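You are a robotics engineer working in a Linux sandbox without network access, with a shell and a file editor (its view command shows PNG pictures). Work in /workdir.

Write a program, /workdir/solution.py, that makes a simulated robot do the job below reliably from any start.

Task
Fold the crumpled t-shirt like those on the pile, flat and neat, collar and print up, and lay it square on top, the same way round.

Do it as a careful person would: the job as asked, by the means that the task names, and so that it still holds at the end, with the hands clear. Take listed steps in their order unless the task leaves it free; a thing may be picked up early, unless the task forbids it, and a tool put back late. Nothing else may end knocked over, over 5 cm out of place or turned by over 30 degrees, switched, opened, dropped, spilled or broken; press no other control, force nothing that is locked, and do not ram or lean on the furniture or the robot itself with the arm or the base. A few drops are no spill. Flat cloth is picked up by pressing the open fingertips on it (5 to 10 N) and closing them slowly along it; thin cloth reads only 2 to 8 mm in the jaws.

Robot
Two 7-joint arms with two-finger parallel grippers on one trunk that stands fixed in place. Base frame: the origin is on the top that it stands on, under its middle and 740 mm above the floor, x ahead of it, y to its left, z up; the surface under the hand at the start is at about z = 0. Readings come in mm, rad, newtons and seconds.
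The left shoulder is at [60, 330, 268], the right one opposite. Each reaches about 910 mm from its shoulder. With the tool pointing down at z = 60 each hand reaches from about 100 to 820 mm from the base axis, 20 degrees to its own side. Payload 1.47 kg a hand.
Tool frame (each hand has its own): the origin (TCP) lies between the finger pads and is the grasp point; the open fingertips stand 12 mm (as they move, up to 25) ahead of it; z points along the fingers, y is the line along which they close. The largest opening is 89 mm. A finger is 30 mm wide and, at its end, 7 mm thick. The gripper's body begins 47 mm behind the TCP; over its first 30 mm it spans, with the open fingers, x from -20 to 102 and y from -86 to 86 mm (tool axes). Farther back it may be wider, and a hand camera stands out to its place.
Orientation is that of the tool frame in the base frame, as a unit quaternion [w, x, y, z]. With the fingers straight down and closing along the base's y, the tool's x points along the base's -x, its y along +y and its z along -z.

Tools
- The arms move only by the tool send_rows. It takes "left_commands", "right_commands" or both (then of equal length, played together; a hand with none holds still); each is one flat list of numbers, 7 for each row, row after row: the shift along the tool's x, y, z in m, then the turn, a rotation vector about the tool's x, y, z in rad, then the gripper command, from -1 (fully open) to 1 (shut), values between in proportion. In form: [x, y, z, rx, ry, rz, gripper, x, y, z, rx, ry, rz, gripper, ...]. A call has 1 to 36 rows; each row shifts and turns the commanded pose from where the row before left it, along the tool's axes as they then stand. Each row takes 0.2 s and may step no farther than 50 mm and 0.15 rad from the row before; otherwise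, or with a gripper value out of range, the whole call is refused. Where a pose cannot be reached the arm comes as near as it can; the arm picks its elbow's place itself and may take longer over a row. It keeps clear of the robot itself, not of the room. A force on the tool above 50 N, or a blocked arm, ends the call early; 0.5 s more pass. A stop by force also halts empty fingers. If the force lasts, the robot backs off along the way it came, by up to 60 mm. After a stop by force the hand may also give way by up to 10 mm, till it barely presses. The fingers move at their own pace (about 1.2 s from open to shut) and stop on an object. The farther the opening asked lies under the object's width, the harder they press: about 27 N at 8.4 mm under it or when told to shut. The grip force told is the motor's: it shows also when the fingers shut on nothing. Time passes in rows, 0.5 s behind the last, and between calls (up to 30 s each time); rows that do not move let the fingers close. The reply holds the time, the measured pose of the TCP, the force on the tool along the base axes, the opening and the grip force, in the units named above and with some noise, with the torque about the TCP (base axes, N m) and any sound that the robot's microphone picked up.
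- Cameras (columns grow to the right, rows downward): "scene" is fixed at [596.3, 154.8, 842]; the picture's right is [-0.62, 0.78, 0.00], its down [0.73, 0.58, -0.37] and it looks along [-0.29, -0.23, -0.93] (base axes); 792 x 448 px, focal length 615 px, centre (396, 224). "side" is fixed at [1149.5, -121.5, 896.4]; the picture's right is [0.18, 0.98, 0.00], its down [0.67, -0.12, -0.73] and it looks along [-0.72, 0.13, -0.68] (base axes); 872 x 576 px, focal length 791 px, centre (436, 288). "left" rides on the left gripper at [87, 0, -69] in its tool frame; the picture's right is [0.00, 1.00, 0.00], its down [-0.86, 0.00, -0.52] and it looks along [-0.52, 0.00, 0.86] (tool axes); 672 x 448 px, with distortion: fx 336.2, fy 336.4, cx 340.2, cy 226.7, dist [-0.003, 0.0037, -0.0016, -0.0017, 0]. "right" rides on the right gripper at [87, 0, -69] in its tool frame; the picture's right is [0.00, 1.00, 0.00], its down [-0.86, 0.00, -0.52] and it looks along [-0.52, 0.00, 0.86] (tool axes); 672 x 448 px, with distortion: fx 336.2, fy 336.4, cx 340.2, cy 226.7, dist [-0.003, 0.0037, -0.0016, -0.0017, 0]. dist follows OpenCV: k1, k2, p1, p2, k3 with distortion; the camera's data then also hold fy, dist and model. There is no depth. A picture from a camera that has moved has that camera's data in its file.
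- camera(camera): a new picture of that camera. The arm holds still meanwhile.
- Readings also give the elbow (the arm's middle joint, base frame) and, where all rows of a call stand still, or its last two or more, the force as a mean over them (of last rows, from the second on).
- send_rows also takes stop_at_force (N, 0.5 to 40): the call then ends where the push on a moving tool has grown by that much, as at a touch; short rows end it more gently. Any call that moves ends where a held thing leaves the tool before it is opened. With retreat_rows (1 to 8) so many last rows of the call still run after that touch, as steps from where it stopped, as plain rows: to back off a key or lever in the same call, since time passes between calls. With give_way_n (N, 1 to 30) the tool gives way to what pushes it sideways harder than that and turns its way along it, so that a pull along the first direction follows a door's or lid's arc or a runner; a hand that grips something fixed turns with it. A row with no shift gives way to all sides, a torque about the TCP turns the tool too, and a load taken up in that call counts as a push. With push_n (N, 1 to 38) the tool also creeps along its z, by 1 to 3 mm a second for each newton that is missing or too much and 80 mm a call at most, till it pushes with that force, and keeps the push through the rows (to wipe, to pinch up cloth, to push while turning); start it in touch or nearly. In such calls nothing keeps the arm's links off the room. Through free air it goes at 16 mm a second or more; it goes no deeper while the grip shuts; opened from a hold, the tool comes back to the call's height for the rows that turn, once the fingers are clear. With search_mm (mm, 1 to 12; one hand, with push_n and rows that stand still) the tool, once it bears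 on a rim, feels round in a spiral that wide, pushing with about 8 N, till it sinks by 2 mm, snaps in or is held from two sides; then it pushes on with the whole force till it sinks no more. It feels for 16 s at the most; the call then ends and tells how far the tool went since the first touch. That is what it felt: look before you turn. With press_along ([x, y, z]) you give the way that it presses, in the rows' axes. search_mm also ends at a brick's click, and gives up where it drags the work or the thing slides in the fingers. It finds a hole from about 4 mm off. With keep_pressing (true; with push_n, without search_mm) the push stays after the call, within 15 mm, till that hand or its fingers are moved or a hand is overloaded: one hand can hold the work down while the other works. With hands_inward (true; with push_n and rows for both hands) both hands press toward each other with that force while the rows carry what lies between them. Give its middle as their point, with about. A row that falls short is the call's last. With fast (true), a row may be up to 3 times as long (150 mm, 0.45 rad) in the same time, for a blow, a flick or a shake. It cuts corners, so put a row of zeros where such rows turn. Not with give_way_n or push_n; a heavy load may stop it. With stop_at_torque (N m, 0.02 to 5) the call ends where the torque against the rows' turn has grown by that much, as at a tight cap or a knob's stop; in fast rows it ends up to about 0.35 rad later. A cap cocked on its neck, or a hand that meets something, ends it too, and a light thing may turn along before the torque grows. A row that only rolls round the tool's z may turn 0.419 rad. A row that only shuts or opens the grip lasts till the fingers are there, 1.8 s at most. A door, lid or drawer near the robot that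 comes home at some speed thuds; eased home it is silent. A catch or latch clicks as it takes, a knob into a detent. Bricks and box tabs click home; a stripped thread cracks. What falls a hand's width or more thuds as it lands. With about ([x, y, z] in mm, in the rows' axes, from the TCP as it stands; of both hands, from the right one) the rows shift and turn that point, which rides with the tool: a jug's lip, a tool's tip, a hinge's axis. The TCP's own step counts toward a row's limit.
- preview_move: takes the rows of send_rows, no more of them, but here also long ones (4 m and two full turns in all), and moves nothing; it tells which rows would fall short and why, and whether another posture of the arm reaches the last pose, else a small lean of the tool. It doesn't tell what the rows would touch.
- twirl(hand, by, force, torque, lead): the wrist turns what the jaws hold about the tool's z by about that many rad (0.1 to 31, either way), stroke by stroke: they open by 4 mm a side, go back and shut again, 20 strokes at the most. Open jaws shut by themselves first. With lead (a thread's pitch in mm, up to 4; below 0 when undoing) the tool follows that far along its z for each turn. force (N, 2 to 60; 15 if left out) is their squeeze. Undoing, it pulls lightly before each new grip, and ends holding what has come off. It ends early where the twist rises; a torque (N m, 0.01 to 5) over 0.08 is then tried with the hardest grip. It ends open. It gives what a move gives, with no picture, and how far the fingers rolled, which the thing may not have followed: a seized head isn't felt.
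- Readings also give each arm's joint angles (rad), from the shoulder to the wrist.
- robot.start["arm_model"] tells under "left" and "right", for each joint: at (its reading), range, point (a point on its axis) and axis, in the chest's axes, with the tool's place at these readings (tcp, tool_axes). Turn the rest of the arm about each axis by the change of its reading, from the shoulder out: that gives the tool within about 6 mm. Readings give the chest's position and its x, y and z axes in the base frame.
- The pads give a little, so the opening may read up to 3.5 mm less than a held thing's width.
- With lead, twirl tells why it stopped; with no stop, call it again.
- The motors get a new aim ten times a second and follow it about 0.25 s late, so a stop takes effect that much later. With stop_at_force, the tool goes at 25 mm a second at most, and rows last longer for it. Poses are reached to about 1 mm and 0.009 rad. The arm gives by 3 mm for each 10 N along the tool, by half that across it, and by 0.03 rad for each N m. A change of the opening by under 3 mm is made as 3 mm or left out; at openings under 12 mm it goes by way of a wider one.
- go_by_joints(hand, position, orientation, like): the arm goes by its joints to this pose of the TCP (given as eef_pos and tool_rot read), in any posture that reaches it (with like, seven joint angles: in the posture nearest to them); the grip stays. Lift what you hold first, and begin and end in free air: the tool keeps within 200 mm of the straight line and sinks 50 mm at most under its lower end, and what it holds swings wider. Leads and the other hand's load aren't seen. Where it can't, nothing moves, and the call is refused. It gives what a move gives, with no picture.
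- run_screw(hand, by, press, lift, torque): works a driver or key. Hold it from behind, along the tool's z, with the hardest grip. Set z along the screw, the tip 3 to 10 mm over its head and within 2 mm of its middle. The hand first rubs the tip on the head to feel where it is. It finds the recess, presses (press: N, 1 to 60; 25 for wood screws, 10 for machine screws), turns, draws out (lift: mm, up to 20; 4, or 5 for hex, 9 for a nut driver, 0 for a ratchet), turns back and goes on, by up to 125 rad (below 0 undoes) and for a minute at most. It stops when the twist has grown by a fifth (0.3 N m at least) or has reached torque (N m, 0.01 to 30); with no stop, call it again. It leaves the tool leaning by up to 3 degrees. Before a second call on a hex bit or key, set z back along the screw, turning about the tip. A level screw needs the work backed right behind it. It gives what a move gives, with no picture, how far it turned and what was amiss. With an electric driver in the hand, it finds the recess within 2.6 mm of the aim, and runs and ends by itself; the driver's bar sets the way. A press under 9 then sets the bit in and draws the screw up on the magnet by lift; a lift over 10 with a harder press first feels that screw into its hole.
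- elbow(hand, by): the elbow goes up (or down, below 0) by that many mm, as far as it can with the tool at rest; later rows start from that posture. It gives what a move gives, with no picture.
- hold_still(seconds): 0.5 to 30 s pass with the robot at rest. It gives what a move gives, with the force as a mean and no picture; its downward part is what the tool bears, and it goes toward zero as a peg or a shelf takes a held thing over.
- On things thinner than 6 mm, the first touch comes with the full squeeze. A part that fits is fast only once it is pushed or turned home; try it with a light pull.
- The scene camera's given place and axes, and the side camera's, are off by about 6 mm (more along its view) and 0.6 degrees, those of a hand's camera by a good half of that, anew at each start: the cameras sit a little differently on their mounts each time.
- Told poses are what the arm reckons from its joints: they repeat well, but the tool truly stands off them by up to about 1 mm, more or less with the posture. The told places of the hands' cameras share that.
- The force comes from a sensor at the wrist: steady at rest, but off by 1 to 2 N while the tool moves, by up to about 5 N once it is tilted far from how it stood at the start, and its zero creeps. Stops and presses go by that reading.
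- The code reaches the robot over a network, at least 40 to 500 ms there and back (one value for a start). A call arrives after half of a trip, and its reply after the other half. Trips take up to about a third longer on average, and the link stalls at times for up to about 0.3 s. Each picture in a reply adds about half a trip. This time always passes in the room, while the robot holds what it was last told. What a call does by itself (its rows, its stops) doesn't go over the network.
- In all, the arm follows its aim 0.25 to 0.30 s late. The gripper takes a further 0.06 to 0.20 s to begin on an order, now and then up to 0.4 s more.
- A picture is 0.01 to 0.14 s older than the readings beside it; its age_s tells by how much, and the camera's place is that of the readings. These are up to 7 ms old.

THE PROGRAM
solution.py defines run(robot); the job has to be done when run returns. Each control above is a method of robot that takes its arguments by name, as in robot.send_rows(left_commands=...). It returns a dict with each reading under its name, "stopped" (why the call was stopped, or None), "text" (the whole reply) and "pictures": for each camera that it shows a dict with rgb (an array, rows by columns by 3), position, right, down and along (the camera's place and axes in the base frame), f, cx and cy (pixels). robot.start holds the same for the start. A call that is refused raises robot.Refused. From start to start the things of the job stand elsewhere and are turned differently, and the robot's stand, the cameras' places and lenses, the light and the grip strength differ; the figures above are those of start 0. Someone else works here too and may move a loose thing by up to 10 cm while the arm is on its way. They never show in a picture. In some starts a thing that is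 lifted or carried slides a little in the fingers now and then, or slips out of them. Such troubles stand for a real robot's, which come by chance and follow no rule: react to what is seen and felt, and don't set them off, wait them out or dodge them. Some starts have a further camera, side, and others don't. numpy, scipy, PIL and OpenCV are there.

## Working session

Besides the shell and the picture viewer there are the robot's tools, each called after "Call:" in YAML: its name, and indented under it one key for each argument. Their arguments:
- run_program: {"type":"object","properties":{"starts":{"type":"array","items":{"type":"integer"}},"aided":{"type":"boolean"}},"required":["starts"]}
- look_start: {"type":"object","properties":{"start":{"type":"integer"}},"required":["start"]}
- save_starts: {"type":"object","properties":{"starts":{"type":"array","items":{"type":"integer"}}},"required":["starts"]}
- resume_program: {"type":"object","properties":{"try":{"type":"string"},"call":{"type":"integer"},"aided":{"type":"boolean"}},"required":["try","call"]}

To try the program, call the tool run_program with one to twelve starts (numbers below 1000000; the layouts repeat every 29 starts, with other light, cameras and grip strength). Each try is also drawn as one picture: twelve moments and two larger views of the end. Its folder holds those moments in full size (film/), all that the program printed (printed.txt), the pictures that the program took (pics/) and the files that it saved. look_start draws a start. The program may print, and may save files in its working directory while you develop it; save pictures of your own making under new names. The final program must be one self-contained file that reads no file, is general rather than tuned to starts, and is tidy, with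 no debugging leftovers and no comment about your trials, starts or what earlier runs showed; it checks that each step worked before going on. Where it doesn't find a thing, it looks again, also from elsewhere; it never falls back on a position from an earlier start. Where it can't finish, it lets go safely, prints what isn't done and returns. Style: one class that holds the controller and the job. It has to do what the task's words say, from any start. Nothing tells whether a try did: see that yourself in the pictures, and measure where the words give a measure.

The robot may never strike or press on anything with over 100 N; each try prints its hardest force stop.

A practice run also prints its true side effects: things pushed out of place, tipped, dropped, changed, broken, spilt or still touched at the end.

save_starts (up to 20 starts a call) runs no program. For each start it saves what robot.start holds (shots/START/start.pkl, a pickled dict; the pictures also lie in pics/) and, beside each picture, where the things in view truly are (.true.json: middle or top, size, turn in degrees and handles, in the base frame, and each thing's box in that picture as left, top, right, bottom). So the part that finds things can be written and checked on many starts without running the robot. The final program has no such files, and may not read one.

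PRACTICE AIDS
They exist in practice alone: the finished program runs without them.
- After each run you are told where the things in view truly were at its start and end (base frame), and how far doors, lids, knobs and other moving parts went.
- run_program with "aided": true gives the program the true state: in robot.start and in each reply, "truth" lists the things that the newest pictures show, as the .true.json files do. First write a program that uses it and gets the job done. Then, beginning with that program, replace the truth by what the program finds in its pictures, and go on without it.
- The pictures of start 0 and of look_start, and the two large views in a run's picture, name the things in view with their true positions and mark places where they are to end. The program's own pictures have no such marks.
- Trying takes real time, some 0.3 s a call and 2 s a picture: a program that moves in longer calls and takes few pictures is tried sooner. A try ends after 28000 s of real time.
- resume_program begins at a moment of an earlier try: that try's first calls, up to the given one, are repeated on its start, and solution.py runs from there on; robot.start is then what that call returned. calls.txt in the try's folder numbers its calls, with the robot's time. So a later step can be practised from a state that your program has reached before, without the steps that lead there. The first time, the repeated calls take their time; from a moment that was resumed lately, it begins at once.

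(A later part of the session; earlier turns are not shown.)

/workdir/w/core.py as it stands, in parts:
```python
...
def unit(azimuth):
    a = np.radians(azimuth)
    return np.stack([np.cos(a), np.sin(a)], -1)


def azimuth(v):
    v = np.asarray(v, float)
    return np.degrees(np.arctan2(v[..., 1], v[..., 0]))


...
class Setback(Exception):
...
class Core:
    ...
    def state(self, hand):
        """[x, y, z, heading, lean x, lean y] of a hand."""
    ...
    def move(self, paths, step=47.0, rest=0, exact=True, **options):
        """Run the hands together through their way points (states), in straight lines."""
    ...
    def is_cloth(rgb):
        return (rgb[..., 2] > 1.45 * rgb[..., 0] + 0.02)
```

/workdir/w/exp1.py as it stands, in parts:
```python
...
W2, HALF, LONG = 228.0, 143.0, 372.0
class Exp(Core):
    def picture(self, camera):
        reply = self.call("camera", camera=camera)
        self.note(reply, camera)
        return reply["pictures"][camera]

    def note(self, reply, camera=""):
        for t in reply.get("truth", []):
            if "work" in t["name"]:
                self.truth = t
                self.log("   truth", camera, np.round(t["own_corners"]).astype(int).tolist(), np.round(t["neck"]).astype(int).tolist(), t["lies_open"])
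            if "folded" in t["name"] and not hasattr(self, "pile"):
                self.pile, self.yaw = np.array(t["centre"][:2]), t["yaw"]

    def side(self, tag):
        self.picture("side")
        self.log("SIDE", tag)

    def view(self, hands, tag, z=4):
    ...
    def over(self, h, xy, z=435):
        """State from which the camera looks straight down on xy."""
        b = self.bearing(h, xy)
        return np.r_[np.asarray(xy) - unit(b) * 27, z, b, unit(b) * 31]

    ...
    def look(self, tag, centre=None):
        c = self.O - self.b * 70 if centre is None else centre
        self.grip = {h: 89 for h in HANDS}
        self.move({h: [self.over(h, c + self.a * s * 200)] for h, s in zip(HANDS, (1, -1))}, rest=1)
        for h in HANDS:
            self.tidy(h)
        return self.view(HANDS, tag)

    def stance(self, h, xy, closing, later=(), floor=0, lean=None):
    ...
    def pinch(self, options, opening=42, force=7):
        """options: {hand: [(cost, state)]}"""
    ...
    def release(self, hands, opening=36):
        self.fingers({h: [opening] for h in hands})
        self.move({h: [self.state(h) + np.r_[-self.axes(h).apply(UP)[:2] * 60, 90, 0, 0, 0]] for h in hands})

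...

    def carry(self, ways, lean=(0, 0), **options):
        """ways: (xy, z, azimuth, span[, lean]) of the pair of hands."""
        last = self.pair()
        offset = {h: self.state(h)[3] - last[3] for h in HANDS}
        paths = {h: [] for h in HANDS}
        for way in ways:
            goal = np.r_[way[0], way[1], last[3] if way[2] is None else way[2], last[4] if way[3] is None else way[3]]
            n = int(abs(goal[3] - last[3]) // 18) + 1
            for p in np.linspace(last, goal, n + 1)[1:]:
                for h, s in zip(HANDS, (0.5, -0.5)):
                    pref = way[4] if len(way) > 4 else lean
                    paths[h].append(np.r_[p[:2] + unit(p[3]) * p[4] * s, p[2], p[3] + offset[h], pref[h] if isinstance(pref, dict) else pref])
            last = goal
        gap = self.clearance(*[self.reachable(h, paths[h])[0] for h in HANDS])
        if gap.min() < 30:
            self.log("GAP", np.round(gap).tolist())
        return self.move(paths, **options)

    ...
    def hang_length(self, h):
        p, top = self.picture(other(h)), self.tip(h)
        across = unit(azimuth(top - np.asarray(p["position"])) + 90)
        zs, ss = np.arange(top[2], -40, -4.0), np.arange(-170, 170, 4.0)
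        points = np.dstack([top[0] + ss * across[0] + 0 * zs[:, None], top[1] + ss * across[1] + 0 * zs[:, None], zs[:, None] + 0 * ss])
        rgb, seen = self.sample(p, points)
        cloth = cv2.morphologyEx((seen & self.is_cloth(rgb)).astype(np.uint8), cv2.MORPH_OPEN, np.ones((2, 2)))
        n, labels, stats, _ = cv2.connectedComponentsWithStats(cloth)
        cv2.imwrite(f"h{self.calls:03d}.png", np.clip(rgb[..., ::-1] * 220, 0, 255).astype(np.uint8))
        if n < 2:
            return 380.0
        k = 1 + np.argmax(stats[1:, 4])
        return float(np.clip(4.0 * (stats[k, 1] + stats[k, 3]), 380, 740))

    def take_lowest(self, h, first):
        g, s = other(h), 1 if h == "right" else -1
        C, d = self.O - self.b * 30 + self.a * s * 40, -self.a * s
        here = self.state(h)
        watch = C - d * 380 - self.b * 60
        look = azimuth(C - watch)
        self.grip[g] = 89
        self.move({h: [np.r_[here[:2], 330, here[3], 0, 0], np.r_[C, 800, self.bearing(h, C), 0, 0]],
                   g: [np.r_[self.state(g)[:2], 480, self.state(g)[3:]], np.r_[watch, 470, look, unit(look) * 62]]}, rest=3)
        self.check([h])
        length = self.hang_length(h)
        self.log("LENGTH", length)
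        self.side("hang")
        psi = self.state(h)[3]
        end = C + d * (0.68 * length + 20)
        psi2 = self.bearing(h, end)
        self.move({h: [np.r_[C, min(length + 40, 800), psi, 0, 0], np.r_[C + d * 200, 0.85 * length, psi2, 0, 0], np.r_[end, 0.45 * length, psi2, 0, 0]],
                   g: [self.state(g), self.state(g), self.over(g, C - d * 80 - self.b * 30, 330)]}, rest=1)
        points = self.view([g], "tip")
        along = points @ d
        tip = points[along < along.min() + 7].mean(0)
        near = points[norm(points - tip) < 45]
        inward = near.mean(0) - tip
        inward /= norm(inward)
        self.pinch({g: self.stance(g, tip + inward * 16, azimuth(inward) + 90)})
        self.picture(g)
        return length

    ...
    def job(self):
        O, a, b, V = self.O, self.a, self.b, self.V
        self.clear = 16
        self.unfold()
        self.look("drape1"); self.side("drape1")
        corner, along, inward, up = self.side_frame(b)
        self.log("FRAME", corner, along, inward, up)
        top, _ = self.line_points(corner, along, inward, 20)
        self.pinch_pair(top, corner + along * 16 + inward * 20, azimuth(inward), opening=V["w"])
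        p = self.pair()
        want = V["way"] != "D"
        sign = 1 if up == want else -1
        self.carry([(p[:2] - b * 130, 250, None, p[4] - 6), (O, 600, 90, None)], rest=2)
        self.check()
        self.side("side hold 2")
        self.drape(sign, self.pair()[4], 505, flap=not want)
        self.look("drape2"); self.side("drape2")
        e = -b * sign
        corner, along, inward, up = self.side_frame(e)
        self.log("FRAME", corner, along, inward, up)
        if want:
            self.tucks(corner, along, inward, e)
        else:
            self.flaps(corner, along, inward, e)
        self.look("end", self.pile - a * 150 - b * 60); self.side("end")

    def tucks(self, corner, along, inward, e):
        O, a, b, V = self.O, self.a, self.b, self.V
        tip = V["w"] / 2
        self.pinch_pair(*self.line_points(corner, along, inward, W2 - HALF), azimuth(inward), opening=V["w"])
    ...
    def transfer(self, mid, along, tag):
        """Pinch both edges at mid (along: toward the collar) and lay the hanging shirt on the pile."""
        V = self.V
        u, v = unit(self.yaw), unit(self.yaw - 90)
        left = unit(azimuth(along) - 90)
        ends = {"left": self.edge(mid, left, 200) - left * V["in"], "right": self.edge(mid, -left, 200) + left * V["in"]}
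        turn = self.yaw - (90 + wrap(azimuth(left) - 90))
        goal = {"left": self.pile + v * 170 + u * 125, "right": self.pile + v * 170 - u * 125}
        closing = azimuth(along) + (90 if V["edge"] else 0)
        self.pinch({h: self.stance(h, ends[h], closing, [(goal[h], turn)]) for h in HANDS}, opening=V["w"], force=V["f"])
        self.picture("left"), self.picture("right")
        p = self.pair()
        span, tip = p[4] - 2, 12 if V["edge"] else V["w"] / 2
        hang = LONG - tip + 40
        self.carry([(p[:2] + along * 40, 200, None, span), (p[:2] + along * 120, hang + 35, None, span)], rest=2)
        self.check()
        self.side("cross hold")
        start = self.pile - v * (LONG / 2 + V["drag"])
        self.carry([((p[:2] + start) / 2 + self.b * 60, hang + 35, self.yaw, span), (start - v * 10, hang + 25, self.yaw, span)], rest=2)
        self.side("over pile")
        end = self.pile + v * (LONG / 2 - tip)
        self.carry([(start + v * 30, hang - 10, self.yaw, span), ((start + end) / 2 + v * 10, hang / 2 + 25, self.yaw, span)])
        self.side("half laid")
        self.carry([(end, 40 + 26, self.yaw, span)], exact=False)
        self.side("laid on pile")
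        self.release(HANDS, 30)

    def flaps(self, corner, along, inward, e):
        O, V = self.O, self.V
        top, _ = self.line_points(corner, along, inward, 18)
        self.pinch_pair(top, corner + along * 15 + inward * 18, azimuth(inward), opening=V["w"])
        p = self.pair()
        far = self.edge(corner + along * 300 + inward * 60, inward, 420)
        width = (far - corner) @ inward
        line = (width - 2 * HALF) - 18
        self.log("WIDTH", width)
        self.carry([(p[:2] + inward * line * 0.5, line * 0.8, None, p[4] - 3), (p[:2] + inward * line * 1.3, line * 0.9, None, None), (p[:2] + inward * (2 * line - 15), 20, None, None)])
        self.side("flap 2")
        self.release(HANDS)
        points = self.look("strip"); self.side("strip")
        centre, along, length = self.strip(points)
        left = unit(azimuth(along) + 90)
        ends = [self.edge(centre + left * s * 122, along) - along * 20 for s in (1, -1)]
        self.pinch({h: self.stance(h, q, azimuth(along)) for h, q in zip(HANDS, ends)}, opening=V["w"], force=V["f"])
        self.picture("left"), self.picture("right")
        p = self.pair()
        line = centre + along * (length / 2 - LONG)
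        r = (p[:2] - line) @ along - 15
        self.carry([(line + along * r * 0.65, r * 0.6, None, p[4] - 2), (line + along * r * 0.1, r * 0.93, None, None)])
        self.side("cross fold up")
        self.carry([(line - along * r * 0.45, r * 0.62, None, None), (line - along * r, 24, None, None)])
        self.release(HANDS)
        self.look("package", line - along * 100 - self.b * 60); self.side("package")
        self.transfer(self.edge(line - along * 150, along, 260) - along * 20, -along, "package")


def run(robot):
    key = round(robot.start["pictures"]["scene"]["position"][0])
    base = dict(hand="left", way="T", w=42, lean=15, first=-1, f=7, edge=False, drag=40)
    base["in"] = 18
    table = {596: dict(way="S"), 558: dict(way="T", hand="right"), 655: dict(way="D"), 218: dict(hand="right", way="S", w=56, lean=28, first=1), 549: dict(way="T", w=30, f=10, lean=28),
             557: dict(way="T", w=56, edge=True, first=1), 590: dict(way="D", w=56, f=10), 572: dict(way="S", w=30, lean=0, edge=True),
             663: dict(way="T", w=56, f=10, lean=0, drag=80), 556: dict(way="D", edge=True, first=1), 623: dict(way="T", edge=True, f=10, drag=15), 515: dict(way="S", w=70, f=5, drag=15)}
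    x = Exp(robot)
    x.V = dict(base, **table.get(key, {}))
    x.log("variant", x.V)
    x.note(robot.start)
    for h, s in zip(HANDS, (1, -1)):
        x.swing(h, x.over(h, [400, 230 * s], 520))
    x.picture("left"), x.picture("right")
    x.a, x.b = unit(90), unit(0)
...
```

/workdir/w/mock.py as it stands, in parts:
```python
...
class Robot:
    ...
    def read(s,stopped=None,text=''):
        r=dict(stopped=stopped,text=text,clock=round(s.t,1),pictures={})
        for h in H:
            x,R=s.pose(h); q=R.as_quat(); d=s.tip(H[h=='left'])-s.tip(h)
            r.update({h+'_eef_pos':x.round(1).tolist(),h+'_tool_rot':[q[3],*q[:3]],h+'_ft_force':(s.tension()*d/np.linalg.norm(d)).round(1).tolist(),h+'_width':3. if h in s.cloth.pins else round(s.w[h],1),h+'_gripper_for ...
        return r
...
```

View /workdir/w/m.png

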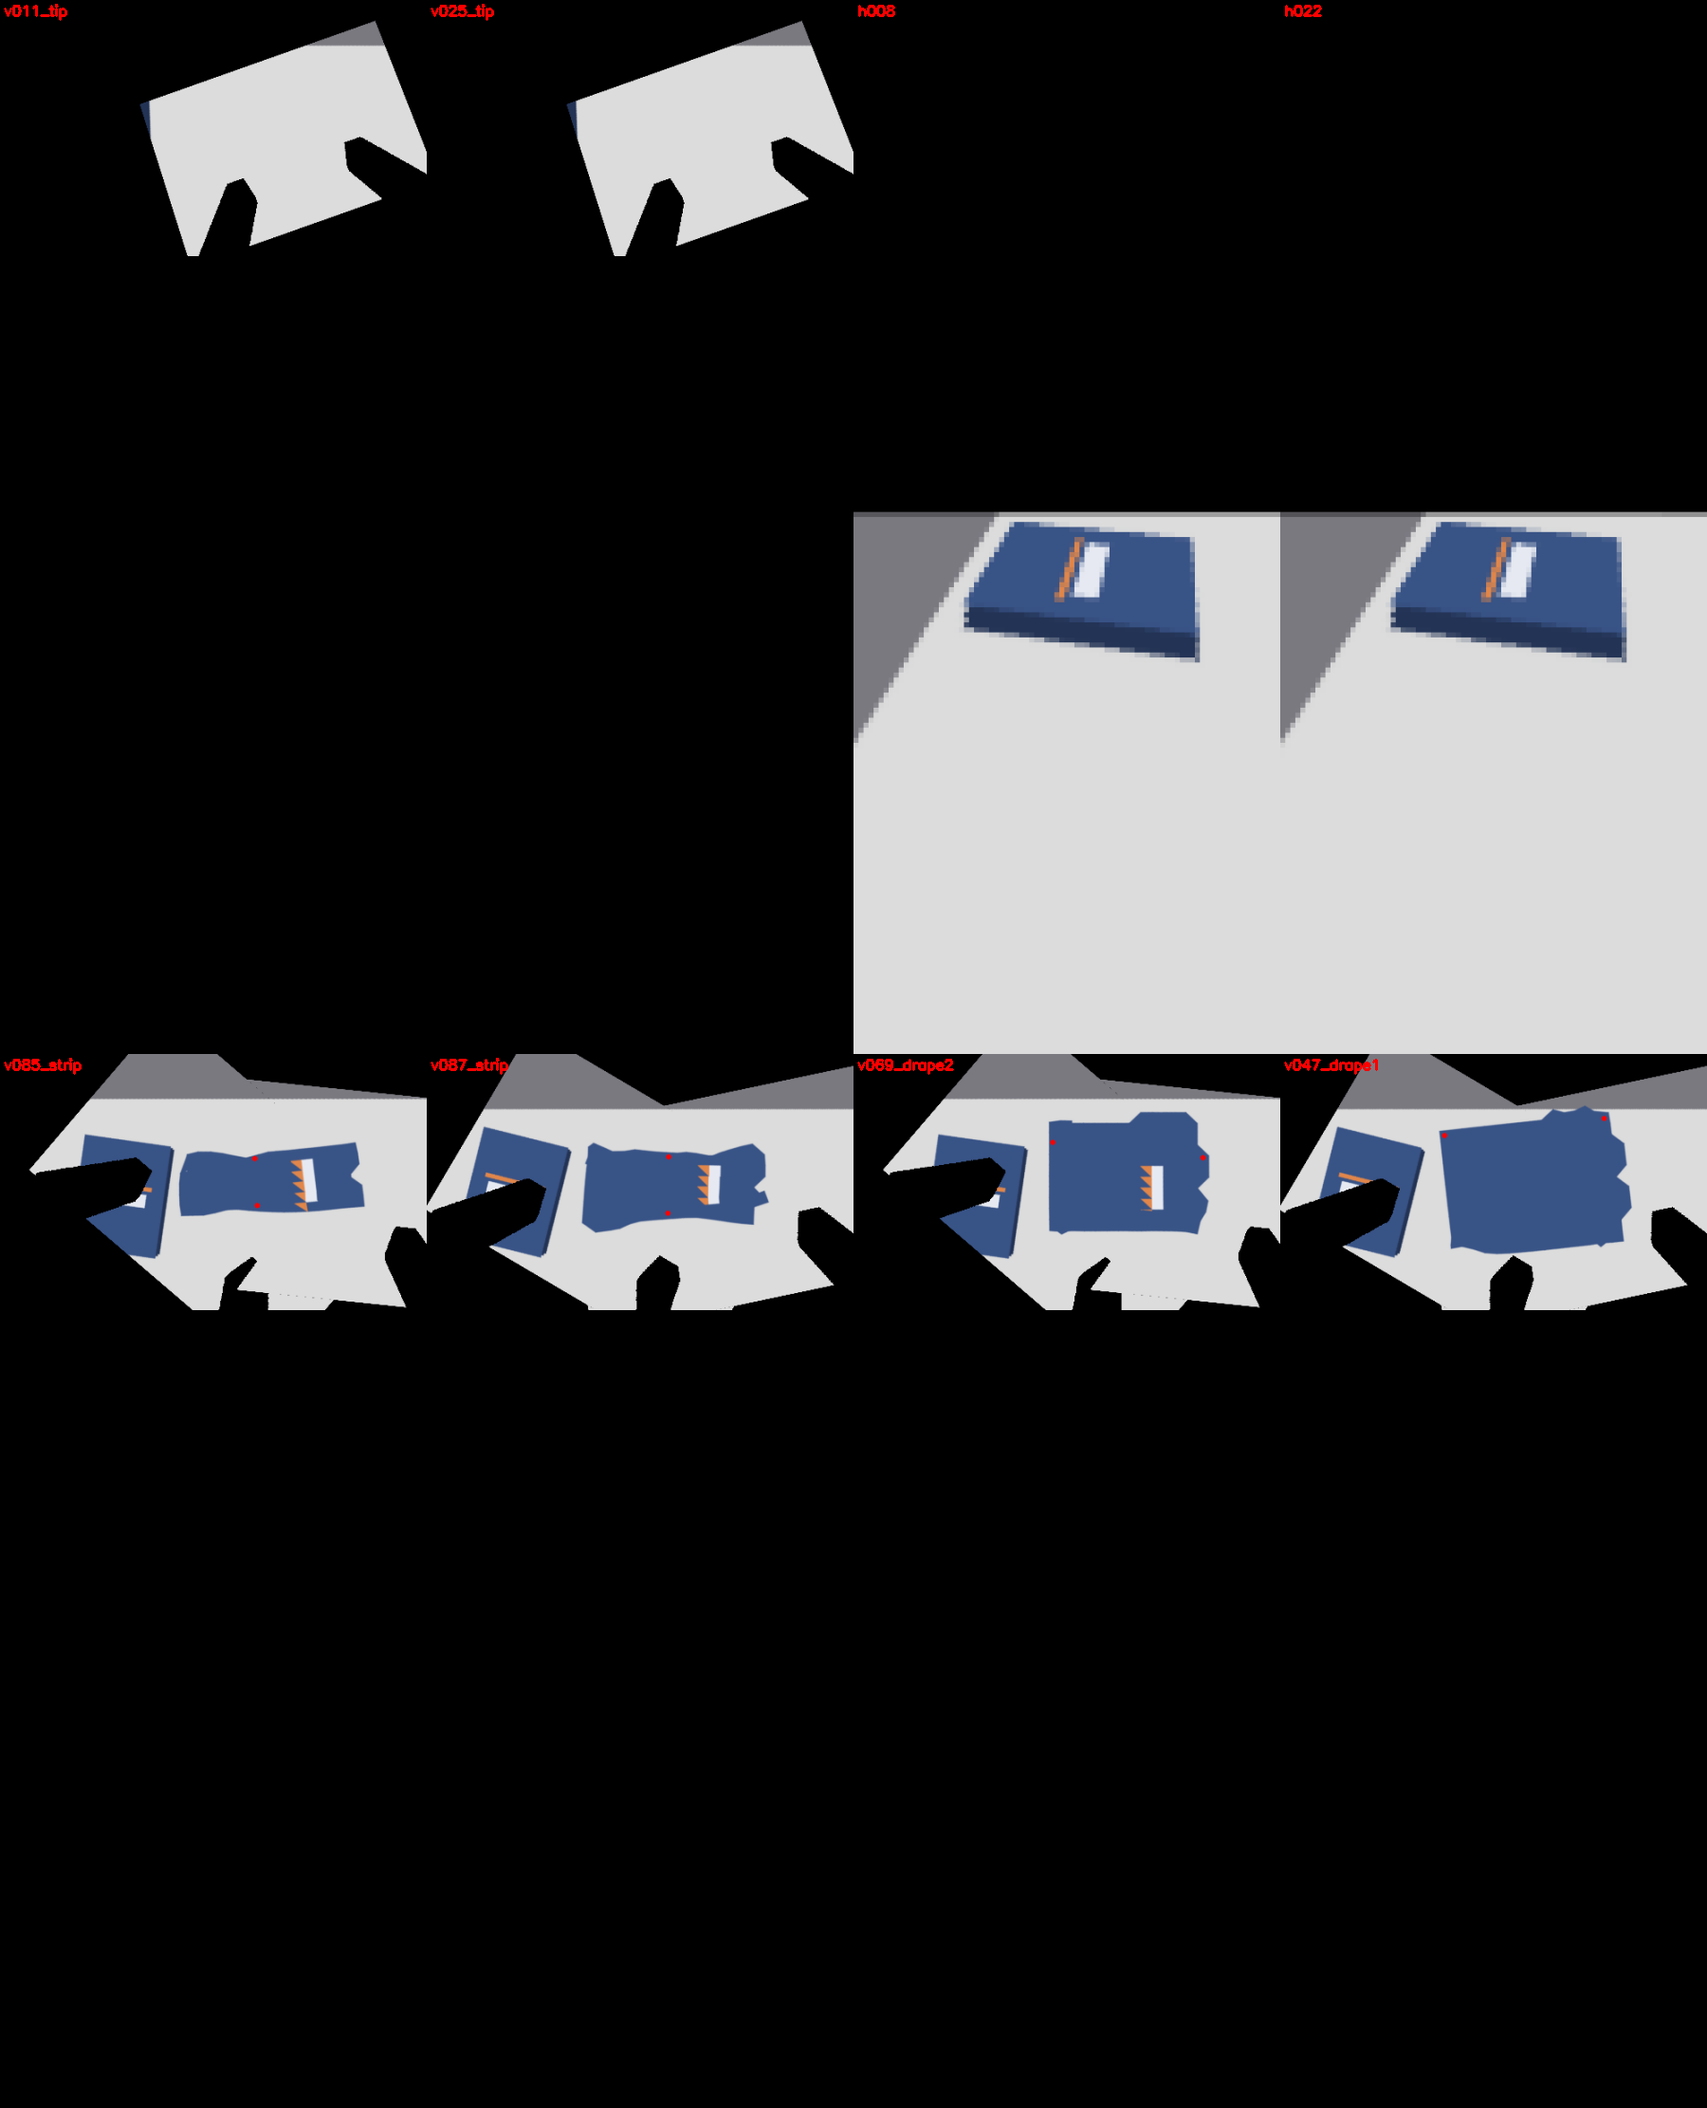

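```bash
cd /workdir/w && python3 - <<'E'
s=open('exp1.py').read()
s=s.replace("np.r_[watch, 470, look, unit(look) * 62]","np.r_[watch, 500, look, unit(look) * 84]")
s=s.replace("""        cloth = cv2.morphologyEx((seen & self.is_cloth(rgb)).astype(np.uint8), cv2.MORPH_OPEN, np.ones((2, 2)))
""","""        eye = np.asarray(p["position"])
        d = (eye + (points - eye) * ((eye[2] - 20) / np.maximum(eye[2] - points[..., 2:], 1)))[..., :2] - self.pile
        seen &= ~((np.abs(d @ unit(self.yaw)) < 215) & (np.abs(d @ unit(self.yaw - 90)) < 215))
        cloth = cv2.morphologyEx((seen & self.is_cloth(rgb)).astype(np.uint8), cv2.MORPH_OPEN, np.ones((2, 2)))
""")
s=s.replace("""        points = self.view([g], "tip")
""","""        points = self.view([g], "tip")
        if points is None:
            raise Setback("no tip")
""")
s=s.replace("def carry(self, ways, lean=(0, 0), **options):","def carry(self, ways, lean=(0, 0), toe=0, **options):")
s=s.replace("pref[h] if isinstance(pref, dict) else pref])","pref - unit(p[3]) * toe * 2 * s])")
a=s.index("    def flaps(self"); b=s.index("def run(robot)")
s=s[:a]+'''    def nudge(self, centre, floor, by, lift, rise=0):
        u = unit(self.yaw)
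        self.move({"right": [self.over("right", self.O - self.a * 150)]})
        self.pinch({"left": self.stance("left", centre + u * (HALF - 14), self.yaw + (0 if self.V["edge"] else 90), floor=floor + 10)}, opening=self.V["w"], force=self.V["f"])
        self.picture("left")
        s = self.state("left")
        self.move({"left": [s + np.r_[0, 0, lift, 0, 0, 0], s + np.r_[u * by / 2, lift, 0, 0, 0]]})
        self.side("nudge half")
        self.move({"left": [s + np.r_[u * by * 0.8, lift, 0, 0, 0], s + np.r_[u * by, rise + 12, 0, 0, 0]]})
        self.release(["left"], 30)


'''+s[b:]
s=s.replace("""        if want:
            self.tucks(corner, along, inward, e)
        else:
            self.flaps(corner, along, inward, e)
        self.look("end", self.pile - a * 150 - b * 60); self.side("end")
""","""        self.tucks(corner, along, inward, e)
        self.look("end", self.place - a * 150 - b * 60); self.side("end")
        if V["beside"]:
            self.nudge(self.place, 0, 340, 95, 40)
        else:
            self.nudge(self.place, 40, 30, 20)
        self.look("nudged", self.pile - a * 150 - b * 60); self.side("nudged")
""")
a=s.index("        left = unit(azimuth(along) - 90)\n        ends"); b=s.index("    def nudge")
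t=s[a:b].replace("self.pile","self.place").replace("hang = LONG - tip + 40","hang = LONG - tip + floor").replace("(end, 40 + 26,","(end, floor + 26,").replace("hang / 2 + 25","(hang + floor) / 2 + 5")
t=t.replace("rest=2)","rest=2, toe=12)").replace("self.yaw, span)])","self.yaw, span)], toe=8)")
s=s[:a]+'        self.place, floor = (self.pile - u * 340, 0) if V["beside"] else (self.pile, 40)\n'+t+s[b:]
s=s.replace('base = dict(hand="left",','base = dict(beside=False, hand="left",')
s=s.replace('655: dict(way="D")','655: dict(way="T", beside=True, edge=True, w=50)').replace('590: dict(way="D", w=56, f=10)','590: dict(way="T", w=56, f=10, beside=True)').replace('556: dict(way="D", edge=True, first=1)','556: dict(way="T", lean=28, first=1)')
open('exp1.py','w').write(s)
E
cat core.py exp1.py > ../solution.py; (python3 mock.py ../solution.py 0 29 58 13 42 23 > a.txt 2>&1 &  python3 mock.py ../solution.py 52 81 17 46 26 55 > b.txt 2>&1; wait); cat a.txt b.txt | cut -c1-130; grep "GAP\|MISS\|EMPTY\|!" mock/*/log.txt | cut -c1-110; grep -h LENGTH mock/*/log.txt | tr '\n' ' '
```

```text
done {'beside': False, 'hand': 'left', 'way': 'S', 'w': 42, 'lean': 15, 'first': -1, 'f': 7, 'edge': False, 'drag': 40, 'in': 18}
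== 0 t=169 u -202..194 v -195..165 short []
failed: 83 no cloth on the line {'beside': False, 'hand': 'right', 'way': 'T', 'w': 42, 'lean': 15, 'first': -1, 'f': 7, 'edge': F
failed: 169 no cloth on the line {'beside': False, 'hand': 'right', 'way': 'T', 'w': 42, 'lean': 15, 'first': -1, 'f': 7, 'edge': 
== 29 t=169 u -854..-200 v -314..7 short []
done {'beside': True, 'hand': 'left', 'way': 'T', 'w': 50, 'lean': 15, 'first': -1, 'f': 7, 'edge': True, 'drag': 40, 'in': 18}
== 58 t=216 u -487..113 v -208..118 short []
failed: 117 the pinch stays empty {'beside': False, 'hand': 'right', 'way': 'S', 'w': 56, 'lean': 28, 'first': 1, 'f': 7, 'edge': 
== 13 t=117 u -775..-237 v -95..399 short []
done {'beside': False, 'hand': 'left', 'way': 'T', 'w': 30, 'lean': 28, 'first': -1, 'f': 10, 'edge': False, 'drag': 40, 'in': 18}
== 42 t=185 u -148..143 v -199..172 short []
done {'beside': False, 'hand': 'left', 'way': 'T', 'w': 56, 'lean': 15, 'first': 1, 'f': 7, 'edge': True, 'drag': 40, 'in': 18}
== 23 t=186 u -140..139 v -199..169 short []
done {'beside': True, 'hand': 'left', 'way': 'T', 'w': 56, 'lean': 15, 'first': -1, 'f': 10, 'edge': False, 'drag': 40, 'in': 18}
== 52 t=186 u -469..99 v -203..132 short []
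done {'beside': False, 'hand': 'left', 'way': 'S', 'w': 30, 'lean': 0, 'first': -1, 'f': 7, 'edge': True, 'drag': 40, 'in': 18}
== 81 t=171 u -182..147 v -194..160 short []
done {'beside': False, 'hand': 'left', 'way': 'T', 'w': 56, 'lean': 0, 'first': -1, 'f': 10, 'edge': False, 'drag': 80, 'in': 18}
== 17 t=184 u -181..155 v -207..162 short []
failed: 207 the pinch stays empty {'beside': False, 'hand': 'left', 'way': 'T', 'w': 42, 'lean': 28, 'first': 1, 'f': 7, 'edge': F
== 46 t=207 u -157..111 v -206..159 short []
done {'beside': False, 'hand': 'left', 'way': 'T', 'w': 42, 'lean': 15, 'first': -1, 'f': 10, 'edge': True, 'drag': 15, 'in': 18}
== 26 t=214 u -202..221 v -204..179 short []
done {'beside': False, 'hand': 'left', 'way': 'S', 'w': 70, 'lean': 15, 'first': -1, 'f': 5, 'edge': False, 'drag': 15, 'in': 18}
== 55 t=189 u -126..154 v -201..146 short []
mock/0/log.txt:[81] t=134 w=11 GAP [7.0, 6.0]
mock/13/log.txt:[59] t=108 w=8 EMPTY PINCH ['left']
mock/13/log.txt:[62] t=112 w=9 EMPTY PINCH ['left']
mock/13/log.txt:[65] t=117 w=9 EMPTY PINCH ['left']
mock/17/log.txt:[92] t=150 w=11 GAP [8.0, 7.0]
mock/23/log.txt:[92] t=152 w=13 GAP [-14.0, -10.0]
mock/23/log.txt:[94] t=156 w=13 GAP [-10.0, -4.0, 3.0, 7.0, 7.0, 30.0]
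mock/23/log.txt:[96] t=161 w=14 GAP [42.0, 30.0]
mock/26/log.txt:[59] t=112 w=8 EMPTY PINCH ['left']
mock/26/log.txt:[62] t=116 w=9 EMPTY PINCH ['left']
mock/42/log.txt:[92] t=151 w=16 GAP [19.0, 4.0]
mock/42/log.txt:[94] t=154 w=17 GAP [43.0, 54.0, 60.0, 60.0, 60.0, 62.0, -26.0]
mock/42/log.txt:[96] t=161 w=18 GAP [15.0, 80.0]
mock/46/log.txt:[101] t=172 w=15 GAP [27.0, 16.0]
mock/46/log.txt:[103] t=175 w=16 GAP [29.0, 39.0, 46.0, 48.0, 48.0, 48.0, 53.0]
mock/46/log.txt:[118] t=198 w=18 EMPTY PINCH ['left']
mock/46/log.txt:[121] t=203 w=18 EMPTY PINCH ['left']
mock/46/log.txt:[124] t=207 w=18 EMPTY PINCH ['left']
mock/52/log.txt:[92] t=151 w=14 GAP [-7.0, -18.0]
mock/52/log.txt:[98] t=162 w=15 GAP [18.0]
mock/55/log.txt:[90] t=154 w=16 GAP [-18.0, 9.0]
mock/55/log.txt:[92] t=157 w=16 GAP [9.0, 13.0, 20.0, 21.0, 21.0, 21.0, 36.0]
mock/55/log.txt:[94] t=164 w=17 GAP [22.0, 9.0]
mock/55/log.txt:[96] t=166 w=17 GAP [5.0]
mock/58/log.txt:[110] t=185 w=15 GAP [10.0, -12.0]
mock/58/log.txt:[116] t=195 w=16 GAP [13.0]
mock/81/log.txt:[81] t=138 w=11 GAP [30.0, 7.0]
[8] t=16 w=1 LENGTH 380.0 [17] t=34 w=3 LENGTH 740.0 [8] t=15 w=1 LENGTH 380.0 [17] t=33 w=2 LENGTH 536.0 [26] t=51 w=4 LENGTH 716.0 [8] t=16 w=1 LENGTH 380.0 [17] t=34 w=2 LENGTH 740.0 [8] t=16 w=1 LENGTH 380.0 [17] t=34 w=3 LENGTH 720.0 [8] t=16 w=1 LENGTH 380.0 [17] t=35 w=2 LENGTH 548.0 [26] t=53 w=4 LENGTH 656.0 [8] t=15 w=1 LENGTH 380.0 [17] t=33 w=3 LENGTH 740.0 [61] t=102 w=9 LENGTH 392.0 [70] t=119 w=11 LENGTH 736.0 [8] t=15 w=1 LENGTH 432.0 [17] t=34 w=3 LENGTH 740.0 [8] t=16 w=1 LENGTH 380.0 [17] t=36 w=2 LENGTH 524.0 [26] t=54 w=4 LENGTH 700.0 [8] t=16 w=1 LENGTH 380.0 [17] t=35 w=3 LENGTH 720.0 [8] t=16 w=1 LENGTH 380.0 [17] t=34 w=3 LENGTH 492.0 [26] t=52 w=5 LENGTH 740.0 [8] t=16 w=1 LENGTH 380.0 [17]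 t=34 w=3 LENGTH 552.0 [26] t=51 w=5 LENGTH 436.0 [35] t=69 w=7 LENGTH 740.0 [8] t=16 w=1 LENGTH 420.0 [17] t=34 w=2 LENGTH 704.0 
```

```bash
cd /workdir/w && python3 - <<'E'
s=open('exp1.py').read()
s=s.replace("self.carry([(p[:2] + along * 40, 200, None, span), (p[:2] + along * 120, hang + 35, None, span)], rest=2, toe=12)","self.carry([(p[:2] - along * 20, 200, p[3] + turn * 0.08, span), (p[:2] - along * 40, hang + 35, p[3] + turn * 0.3, span)], rest=2, toe=12, exact=False)")
s=s.replace("(start - v * 10, hang + 25, self.yaw, span)], rest=2, toe=12)","(start - v * 10, hang + 25, self.yaw, span)], rest=2, toe=12, exact=False)")
open('exp1.py','w').write(s)
E
cat core.py exp1.py > ../solution.py; (python3 mock.py ../solution.py 0  > a.txt 2>&1 &  python3 mock.py ../solution.py 23 > b.txt 2>&1; wait); cat a.txt b.txt | cut -c1-130; grep "GAP\|MISS\|EMPTY\|!" mock/{0,23}/log.txt | cut -c1-110
```

```text
done {'beside': False, 'hand': 'left', 'way': 'S', 'w': 42, 'lean': 15, 'first': -1, 'f': 7, 'edge': False, 'drag': 40, 'in': 18}
== 0 t=168 u -202..194 v -195..165 short []
failed: 187 the pinch stays empty {'beside': False, 'hand': 'left', 'way': 'T', 'w': 56, 'lean': 15, 'first': 1, 'f': 7, 'edge': T
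== 23 t=188 u -178..120 v -206..170 short []
mock/23/log.txt:[92] t=152 w=15 GAP [-7.0, 2.0, 16.0]
mock/23/log.txt:[94] t=156 w=15 GAP [10.0, 7.0, 7.0, 7.0, 30.0]
mock/23/log.txt:[96] t=161 w=16 GAP [42.0, 30.0]
mock/23/log.txt:[109] t=179 w=17 EMPTY PINCH ['left']
mock/23/log.txt:[112] t=183 w=17 EMPTY PINCH ['left']
mock/23/log.txt:[115] t=187 w=17 EMPTY PINCH ['left']
```

Call:
run_program:
  starts: [0,29,58,13,42,23,52,81,17,46,26,55]
  aided: true

```text
start 0: the program ran to its end; ended at 259 s after 108 calls; force stops 0; side effects: none; picture: runs/010_start0/film.png
truly, at the start (base frame, mm): blue work t-shirt middle [550.0, 38.0, 37.0], its own corners (two of the hem, then the upper outer ends) [[642.0, 92.0, 2.0], [561.0, 6.0, 2.0], [657.0, -63.0, 1.0], [590.0, 100.0, 1.0]], the middle of its top edge [458.0, -79.0, 2.0], 14% lying open; folded blue t-shirt middle [494.0, 420.0, 29.0], turned 92.0 degrees
truly, at the end (base frame, mm): blue work t-shirt middle [456.0, 426.0, 53.0], its own corners (two of the hem, then the upper outer ends) [[361.0, 437.0, 43.0], [362.0, 322.0, 41.0], [330.0, 306.0, 4.0], [460.0, 526.0, 53.0]], the middle of its top edge [334.0, 417.0, 59.0], 33% lying open; folded blue t-shirt middle [494.0, 420.0, 29.0], turned 92.0 degrees
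done {'beside': False, 'hand': 'left', 'way': 'S', 'w': 42, 'lean': 15, 'first': -1, 'f': 7, 'edge': False, 'drag': 40, 'in': 18}

start 29: the program crashed; ended at 7 s after 4 calls; force stops 0; side effects: none; picture: runs/010_start29/film.png
truly, at the start (base frame, mm): blue work t-shirt middle [550.0, 38.0, 37.0], its own corners (two of the hem, then the upper outer ends) [[642.0, 92.0, 2.0], [561.0, 6.0, 2.0], [657.0, -63.0, 1.0], [590.0, 100.0, 1.0]], the middle of its top edge [458.0, -79.0, 2.0], 14% lying open
truly, at the end (base frame, mm): blue work t-shirt middle [550.0, 38.0, 37.0], its own corners (two of the hem, then the upper outer ends) [[642.0, 92.0, 2.0], [561.0, 6.0, 2.0], [657.0, -63.0, 1.0], [590.0, 100.0, 1.0]], the middle of its top edge [458.0, -79.0, 2.0], 14% lying open
Traceback (most recent call last):
  File "solution.py", line 673, in run
    reach = 143 * abs(np.sin(np.radians(x.yaw))) + 186 * abs(np.cos(np.radians(x.yaw)))
                                        ^^^^^
AttributeError: 'Exp' object has no attribute 'yaw'

start 58: the program ran to its end; ended at 310 s after 126 calls; force stops 0; side effects: none; picture: runs/010_start58/film.png
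truly, at the start (base frame, mm): blue work t-shirt middle [550.0, 38.0, 37.0], its own corners (two of the hem, then the upper outer ends) [[642.0, 92.0, 2.0], [561.0, 6.0, 2.0], [657.0, -63.0, 1.0], [590.0, 100.0, 1.0]], the middle of its top edge [458.0, -79.0, 2.0], 14% lying open; folded blue t-shirt middle [494.0, 420.0, 29.0], turned 92.0 degrees
truly, at the end (base frame, mm): blue work t-shirt middle [495.0, 323.0, 46.0], its own corners (two of the hem, then the upper outer ends) [[521.0, 266.0, 9.0], [502.0, 264.0, 27.0], [442.0, 270.0, 1.0], [403.0, 473.0, 40.0]], the middle of its top edge [354.0, 316.0, 43.0], 29% lying open; folded blue t-shirt middle [494.0, 421.0, 29.0], turned 91.0 degrees
done {'beside': True, 'hand': 'left', 'way': 'T', 'w': 50, 'lean': 15, 'first': -1, 'f': 7, 'edge': True, 'drag': 40, 'in': 18}

start 13: the program crashed; ended at 101 s after 41 calls; force stops 0; side effects: wj tee on the floor; picture: runs/010_start13/film.png
truly, at the start (base frame, mm): blue work t-shirt middle [485.0, 84.0, 37.0], its own corners (two of the hem, then the upper outer ends) [[562.0, 159.0, 2.0], [503.0, 56.0, 2.0], [613.0, 13.0, 1.0], [509.0, 155.0, 1.0]], the middle of its top edge [424.0, -51.0, 2.0], 14% lying open; folded blue t-shirt middle [416.0, 470.0, 29.0], turned 78.0 degrees; folded blue t-shirt middle [414.0, 477.0, 9.0], turned 76.0 degrees
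truly, at the end (base frame, mm): 
failed: 90 matmul: Input operand 0 does not have enough dimensions (has 0, gufunc core with signature (n?,k),(k,m?)->(n?,m?) requires 1) {'beside': False, 'hand': 'right', 'way': 'S', 'w': 56, 'lean': 28, 'first': 1, 'f': 7, 'edge': False, 'drag': 40, 'in': 18}
Traceback (most recent call last):
  File "solution.py", line 677, in run
    x.job()
    ~~~~~^^
  File "solution.py", line 546, in job
    self.unfold()
    ~~~~~~~~~~~^^
  File "solution.py", line 492, in unfold
    along = points @ b * sign
            ~~~~~~~^~~
ValueError: matmul: Input operand 0 does not have enough dimensions (has 0, gufunc core with signature (n?,k),(k,m?)->(n?,m?) requires 1)

During handling of the above exception, another exception occurred:

Traceback (most recent call last):
  File "solution.py", line 690, in run
    x.truth["centre"] = points[np.argmin(norm(points - points.mean(0)))]
                                                       ^^^^^^^^^^^
AttributeError: 'NoneType' object has no attribute 'mean'

start 42: the program ran to its end; ended at 298 s after 122 calls; force stops 0; side effects: none; picture: runs/010_start42/film.png
truly, at the start (base frame, mm): blue work t-shirt middle [485.0, 84.0, 37.0], its own corners (two of the hem, then the upper outer ends) [[562.0, 159.0, 2.0], [503.0, 56.0, 2.0], [613.0, 13.0, 1.0], [509.0, 155.0, 1.0]], the middle of its top edge [424.0, -51.0, 2.0], 14% lying open; folded blue t-shirt middle [416.0, 470.0, 29.0], turned 78.0 degrees; folded blue t-shirt middle [414.0, 477.0, 9.0], turned 76.0 degrees
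truly, at the end (base frame, mm): blue work t-shirt middle [413.0, 503.0, 58.0], its own corners (two of the hem, then the upper outer ends) [[376.0, 547.0, 50.0], [400.0, 408.0, 46.0], [236.0, 513.0, 73.0], [304.0, 508.0, 40.0]], the middle of its top edge [274.0, 588.0, 43.0], 25% lying open; folded blue t-shirt middle [416.0, 470.0, 29.0], turned 78.0 degrees
done {'beside': False, 'hand': 'left', 'way': 'T', 'w': 30, 'lean': 28, 'first': -1, 'f': 10, 'edge': False, 'drag': 40, 'in': 18}

start 23: the program ran to its end; ended at 103 s after 41 calls; force stops 0; side effects: wj tee is still touched; picture: runs/010_start23/film.png
truly, at the start (base frame, mm): blue work t-shirt middle [535.0, -49.0, 37.0], its own corners (two of the hem, then the upper outer ends) [[628.0, 4.0, 2.0], [546.0, -82.0, 2.0], [642.0, -150.0, 1.0], [575.0, 13.0, 1.0]], the middle of its top edge [443.0, -166.0, 2.0], 14% lying open; folded blue t-shirt middle [482.0, 412.0, 29.0], turned 79.0 degrees; folded blue t-shirt middle [479.0, 420.0, 9.0], turned 77.0 degrees
truly, at the end (base frame, mm): blue work t-shirt middle [504.0, 184.0, 278.0], its own corners (two of the hem, then the upper outer ends) [[377.0, 205.0, 159.0], [481.0, 252.0, 2.0], [506.0, 301.0, 40.0], [474.0, 97.0, 659.0]], the middle of its top edge [544.0, 74.0, 307.0], 11% lying open
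failed: 102 right lost the cloth {'beside': False, 'hand': 'left', 'way': 'T', 'w': 56, 'lean': 15, 'first': 1, 'f': 7, 'edge': True, 'drag': 40, 'in': 18}

start 52: the program ran to its end; ended at 257 s after 119 calls; force stops 0; side effects: none; picture: runs/010_start52/film.png
truly, at the start (base frame, mm): blue work t-shirt middle [535.0, -49.0, 37.0], its own corners (two of the hem, then the upper outer ends) [[628.0, 4.0, 2.0], [546.0, -82.0, 2.0], [642.0, -150.0, 1.0], [575.0, 13.0, 1.0]], the middle of its top edge [443.0, -165.0, 2.0], 14% lying open; folded blue t-shirt middle [482.0, 412.0, 29.0], turned 79.0 degrees; folded blue t-shirt middle [479.0, 420.0, 9.0], turned 77.0 degrees
truly, at the end (base frame, mm): blue work t-shirt middle [466.0, 311.0, 43.0], its own corners (two of the hem, then the upper outer ends) [[365.0, 271.0, 2.0], [448.0, 27.0, 9.0], [361.0, 141.0, 1.0], [453.0, 397.0, 49.0]], the middle of its top edge [374.0, 378.0, 41.0], 31% lying open; folded blue t-shirt middle [482.0, 415.0, 29.0], turned 80.0 degrees
done {'beside': True, 'hand': 'left', 'way': 'T', 'w': 56, 'lean': 15, 'first': -1, 'f': 10, 'edge': False, 'drag': 40, 'in': 18}

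start 81: the program ran to its end; ended at 245 s after 108 calls; force stops 0; side effects: none; picture: runs/010_start81/film.png
truly, at the start (base frame, mm): blue work t-shirt middle [535.0, -49.0, 37.0], its own corners (two of the hem, then the upper outer ends) [[628.0, 4.0, 2.0], [546.0, -82.0, 2.0], [642.0, -150.0, 1.0], [575.0, 13.0, 1.0]], the middle of its top edge [443.0, -166.0, 2.0], 14% lying open; folded blue t-shirt middle [482.0, 412.0, 29.0], turned 79.0 degrees; folded blue t-shirt middle [479.0, 420.0, 9.0], turned 77.0 degrees
truly, at the end (base frame, mm): blue work t-shirt middle [459.0, 431.0, 58.0], its own corners (two of the hem, then the upper outer ends) [[347.0, 520.0, 48.0], [539.0, 299.0, 41.0], [333.0, 318.0, 62.0], [289.0, 462.0, 37.0]], the middle of its top edge [318.0, 510.0, 85.0], 31% lying open; folded blue t-shirt middle [482.0, 412.0, 29.0], turned 79.0 degrees
done {'beside': False, 'hand': 'left', 'way': 'S', 'w': 30, 'lean': 0, 'first': -1, 'f': 7, 'edge': True, 'drag': 40, 'in': 18}

start 17: the program ran to its end; ended at 176 s after 71 calls; force stops 0; side effects: wj tee is still touched; picture: runs/010_start17/film.png
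truly, at the start (base frame, mm): blue work t-shirt middle [554.0, 35.0, 37.0], its own corners (two of the hem, then the upper outer ends) [[628.0, 112.0, 2.0], [573.0, 6.0, 2.0], [684.0, -33.0, 1.0], [575.0, 106.0, 1.0]], the middle of its top edge [497.0, -103.0, 2.0], 14% lying open; folded blue t-shirt middle [497.0, 332.0, 29.0], turned 97.0 degrees; folded blue t-shirt middle [492.0, 332.0, 9.0], turned 94.0 degrees
truly, at the end (base frame, mm): blue work t-shirt middle [464.0, -135.0, 496.0], its own corners (two of the hem, then the upper outer ends) [[486.0, -374.0, 677.0], [484.0, -309.0, 359.0], [557.0, 42.0, 260.0], [471.0, -336.0, 646.0]], the middle of its top edge [535.0, -20.0, 557.0], 12% lying open
failed: 73 left lost the cloth {'beside': False, 'hand': 'left', 'way': 'T', 'w': 56, 'lean': 0, 'first': -1, 'f': 10, 'edge': False, 'drag': 80, 'in': 18}
failed: 176 a hand fell short of its goal {'beside': False, 'hand': 'left', 'way': 'T', 'w': 56, 'lean': 0, 'first': -1, 'f': 10, 'edge': False, 'drag': 80, 'in': 18}

start 46: the program ran to its end; ended at 288 s after 124 calls; force stops 0; side effects: none; picture: runs/010_start46/film.png
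truly, at the start (base frame, mm): blue work t-shirt middle [554.0, 35.0, 37.0], its own corners (two of the hem, then the upper outer ends) [[628.0, 112.0, 2.0], [573.0, 6.0, 2.0], [684.0, -33.0, 1.0], [575.0, 106.0, 1.0]], the middle of its top edge [497.0, -103.0, 2.0], 14% lying open; folded blue t-shirt middle [497.0, 332.0, 29.0], turned 97.0 degrees; folded blue t-shirt middle [492.0, 332.0, 9.0], turned 94.0 degrees
truly, at the end (base frame, mm): blue work t-shirt middle [459.0, 333.0, 54.0], its own corners (two of the hem, then the upper outer ends) [[552.0, 267.0, 47.0], [504.0, 478.0, 19.0], [327.0, 310.0, 78.0], [318.0, 202.0, 29.0]], the middle of its top edge [250.0, 350.0, 2.0], 30% lying open; folded blue t-shirt middle [497.0, 332.0, 29.0], turned 97.0 degrees
done {'beside': False, 'hand': 'left', 'way': 'T', 'w': 42, 'lean': 28, 'first': 1, 'f': 7, 'edge': False, 'drag': 40, 'in': 18}

start 26: the program ran to its end; ended at 165 s after 75 calls; force stops 0; side effects: none; picture: runs/010_start26/film.png
truly, at the start (base frame, mm): blue work t-shirt middle [550.0, -45.0, 37.0], its own corners (two of the hem, then the upper outer ends) [[650.0, -9.0, 2.0], [554.0, -79.0, 2.0], [637.0, -163.0, 1.0], [600.0, 9.0, 1.0]], the middle of its top edge [438.0, -143.0, 2.0], 14% lying open; folded blue t-shirt middle [406.0, 343.0, 29.0], turned 84.0 degrees; folded blue t-shirt middle [401.0, 357.0, 9.0], turned 82.0 degrees
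truly, at the end (base frame, mm): blue work t-shirt middle [474.0, -181.0, 17.0], its own corners (two of the hem, then the upper outer ends) [[371.0, 95.0, 12.0], [646.0, -81.0, 2.0], [312.0, -401.0, 15.0], [457.0, -164.0, 3.0]], the middle of its top edge [433.0, -359.0, 17.0], 32% lying open
failed: 164 no cloth on the line {'beside': False, 'hand': 'left', 'way': 'T', 'w': 42, 'lean': 15, 'first': -1, 'f': 10, 'edge': True, 'drag': 15, 'in': 18}

start 55: the program ran to its end; ended at 258 s after 108 calls; force stops 0; side effects: none; picture: runs/010_start55/film.png
truly, at the start (base frame, mm): blue work t-shirt middle [550.0, -45.0, 37.0], its own corners (two of the hem, then the upper outer ends) [[650.0, -9.0, 2.0], [554.0, -79.0, 2.0], [637.0, -163.0, 1.0], [600.0, 9.0, 1.0]], the middle of its top edge [438.0, -143.0, 2.0], 14% lying open; folded blue t-shirt middle [406.0, 343.0, 29.0], turned 84.0 degrees; folded blue t-shirt middle [401.0, 357.0, 9.0], turned 82.0 degrees
truly, at the end (base frame, mm): blue work t-shirt middle [419.0, 377.0, 56.0], its own corners (two of the hem, then the upper outer ends) [[351.0, 503.0, 36.0], [315.0, 218.0, 43.0], [323.0, 361.0, 40.0], [310.0, 400.0, 40.0]], the middle of its top edge [255.0, 437.0, 41.0], 30% lying open; folded blue t-shirt middle [406.0, 343.0, 29.0], turned 84.0 degrees
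done {'beside': False, 'hand': 'left', 'way': 'S', 'w': 70, 'lean': 15, 'first': -1, 'f': 5, 'edge': False, 'drag': 15, 'in': 18}
```

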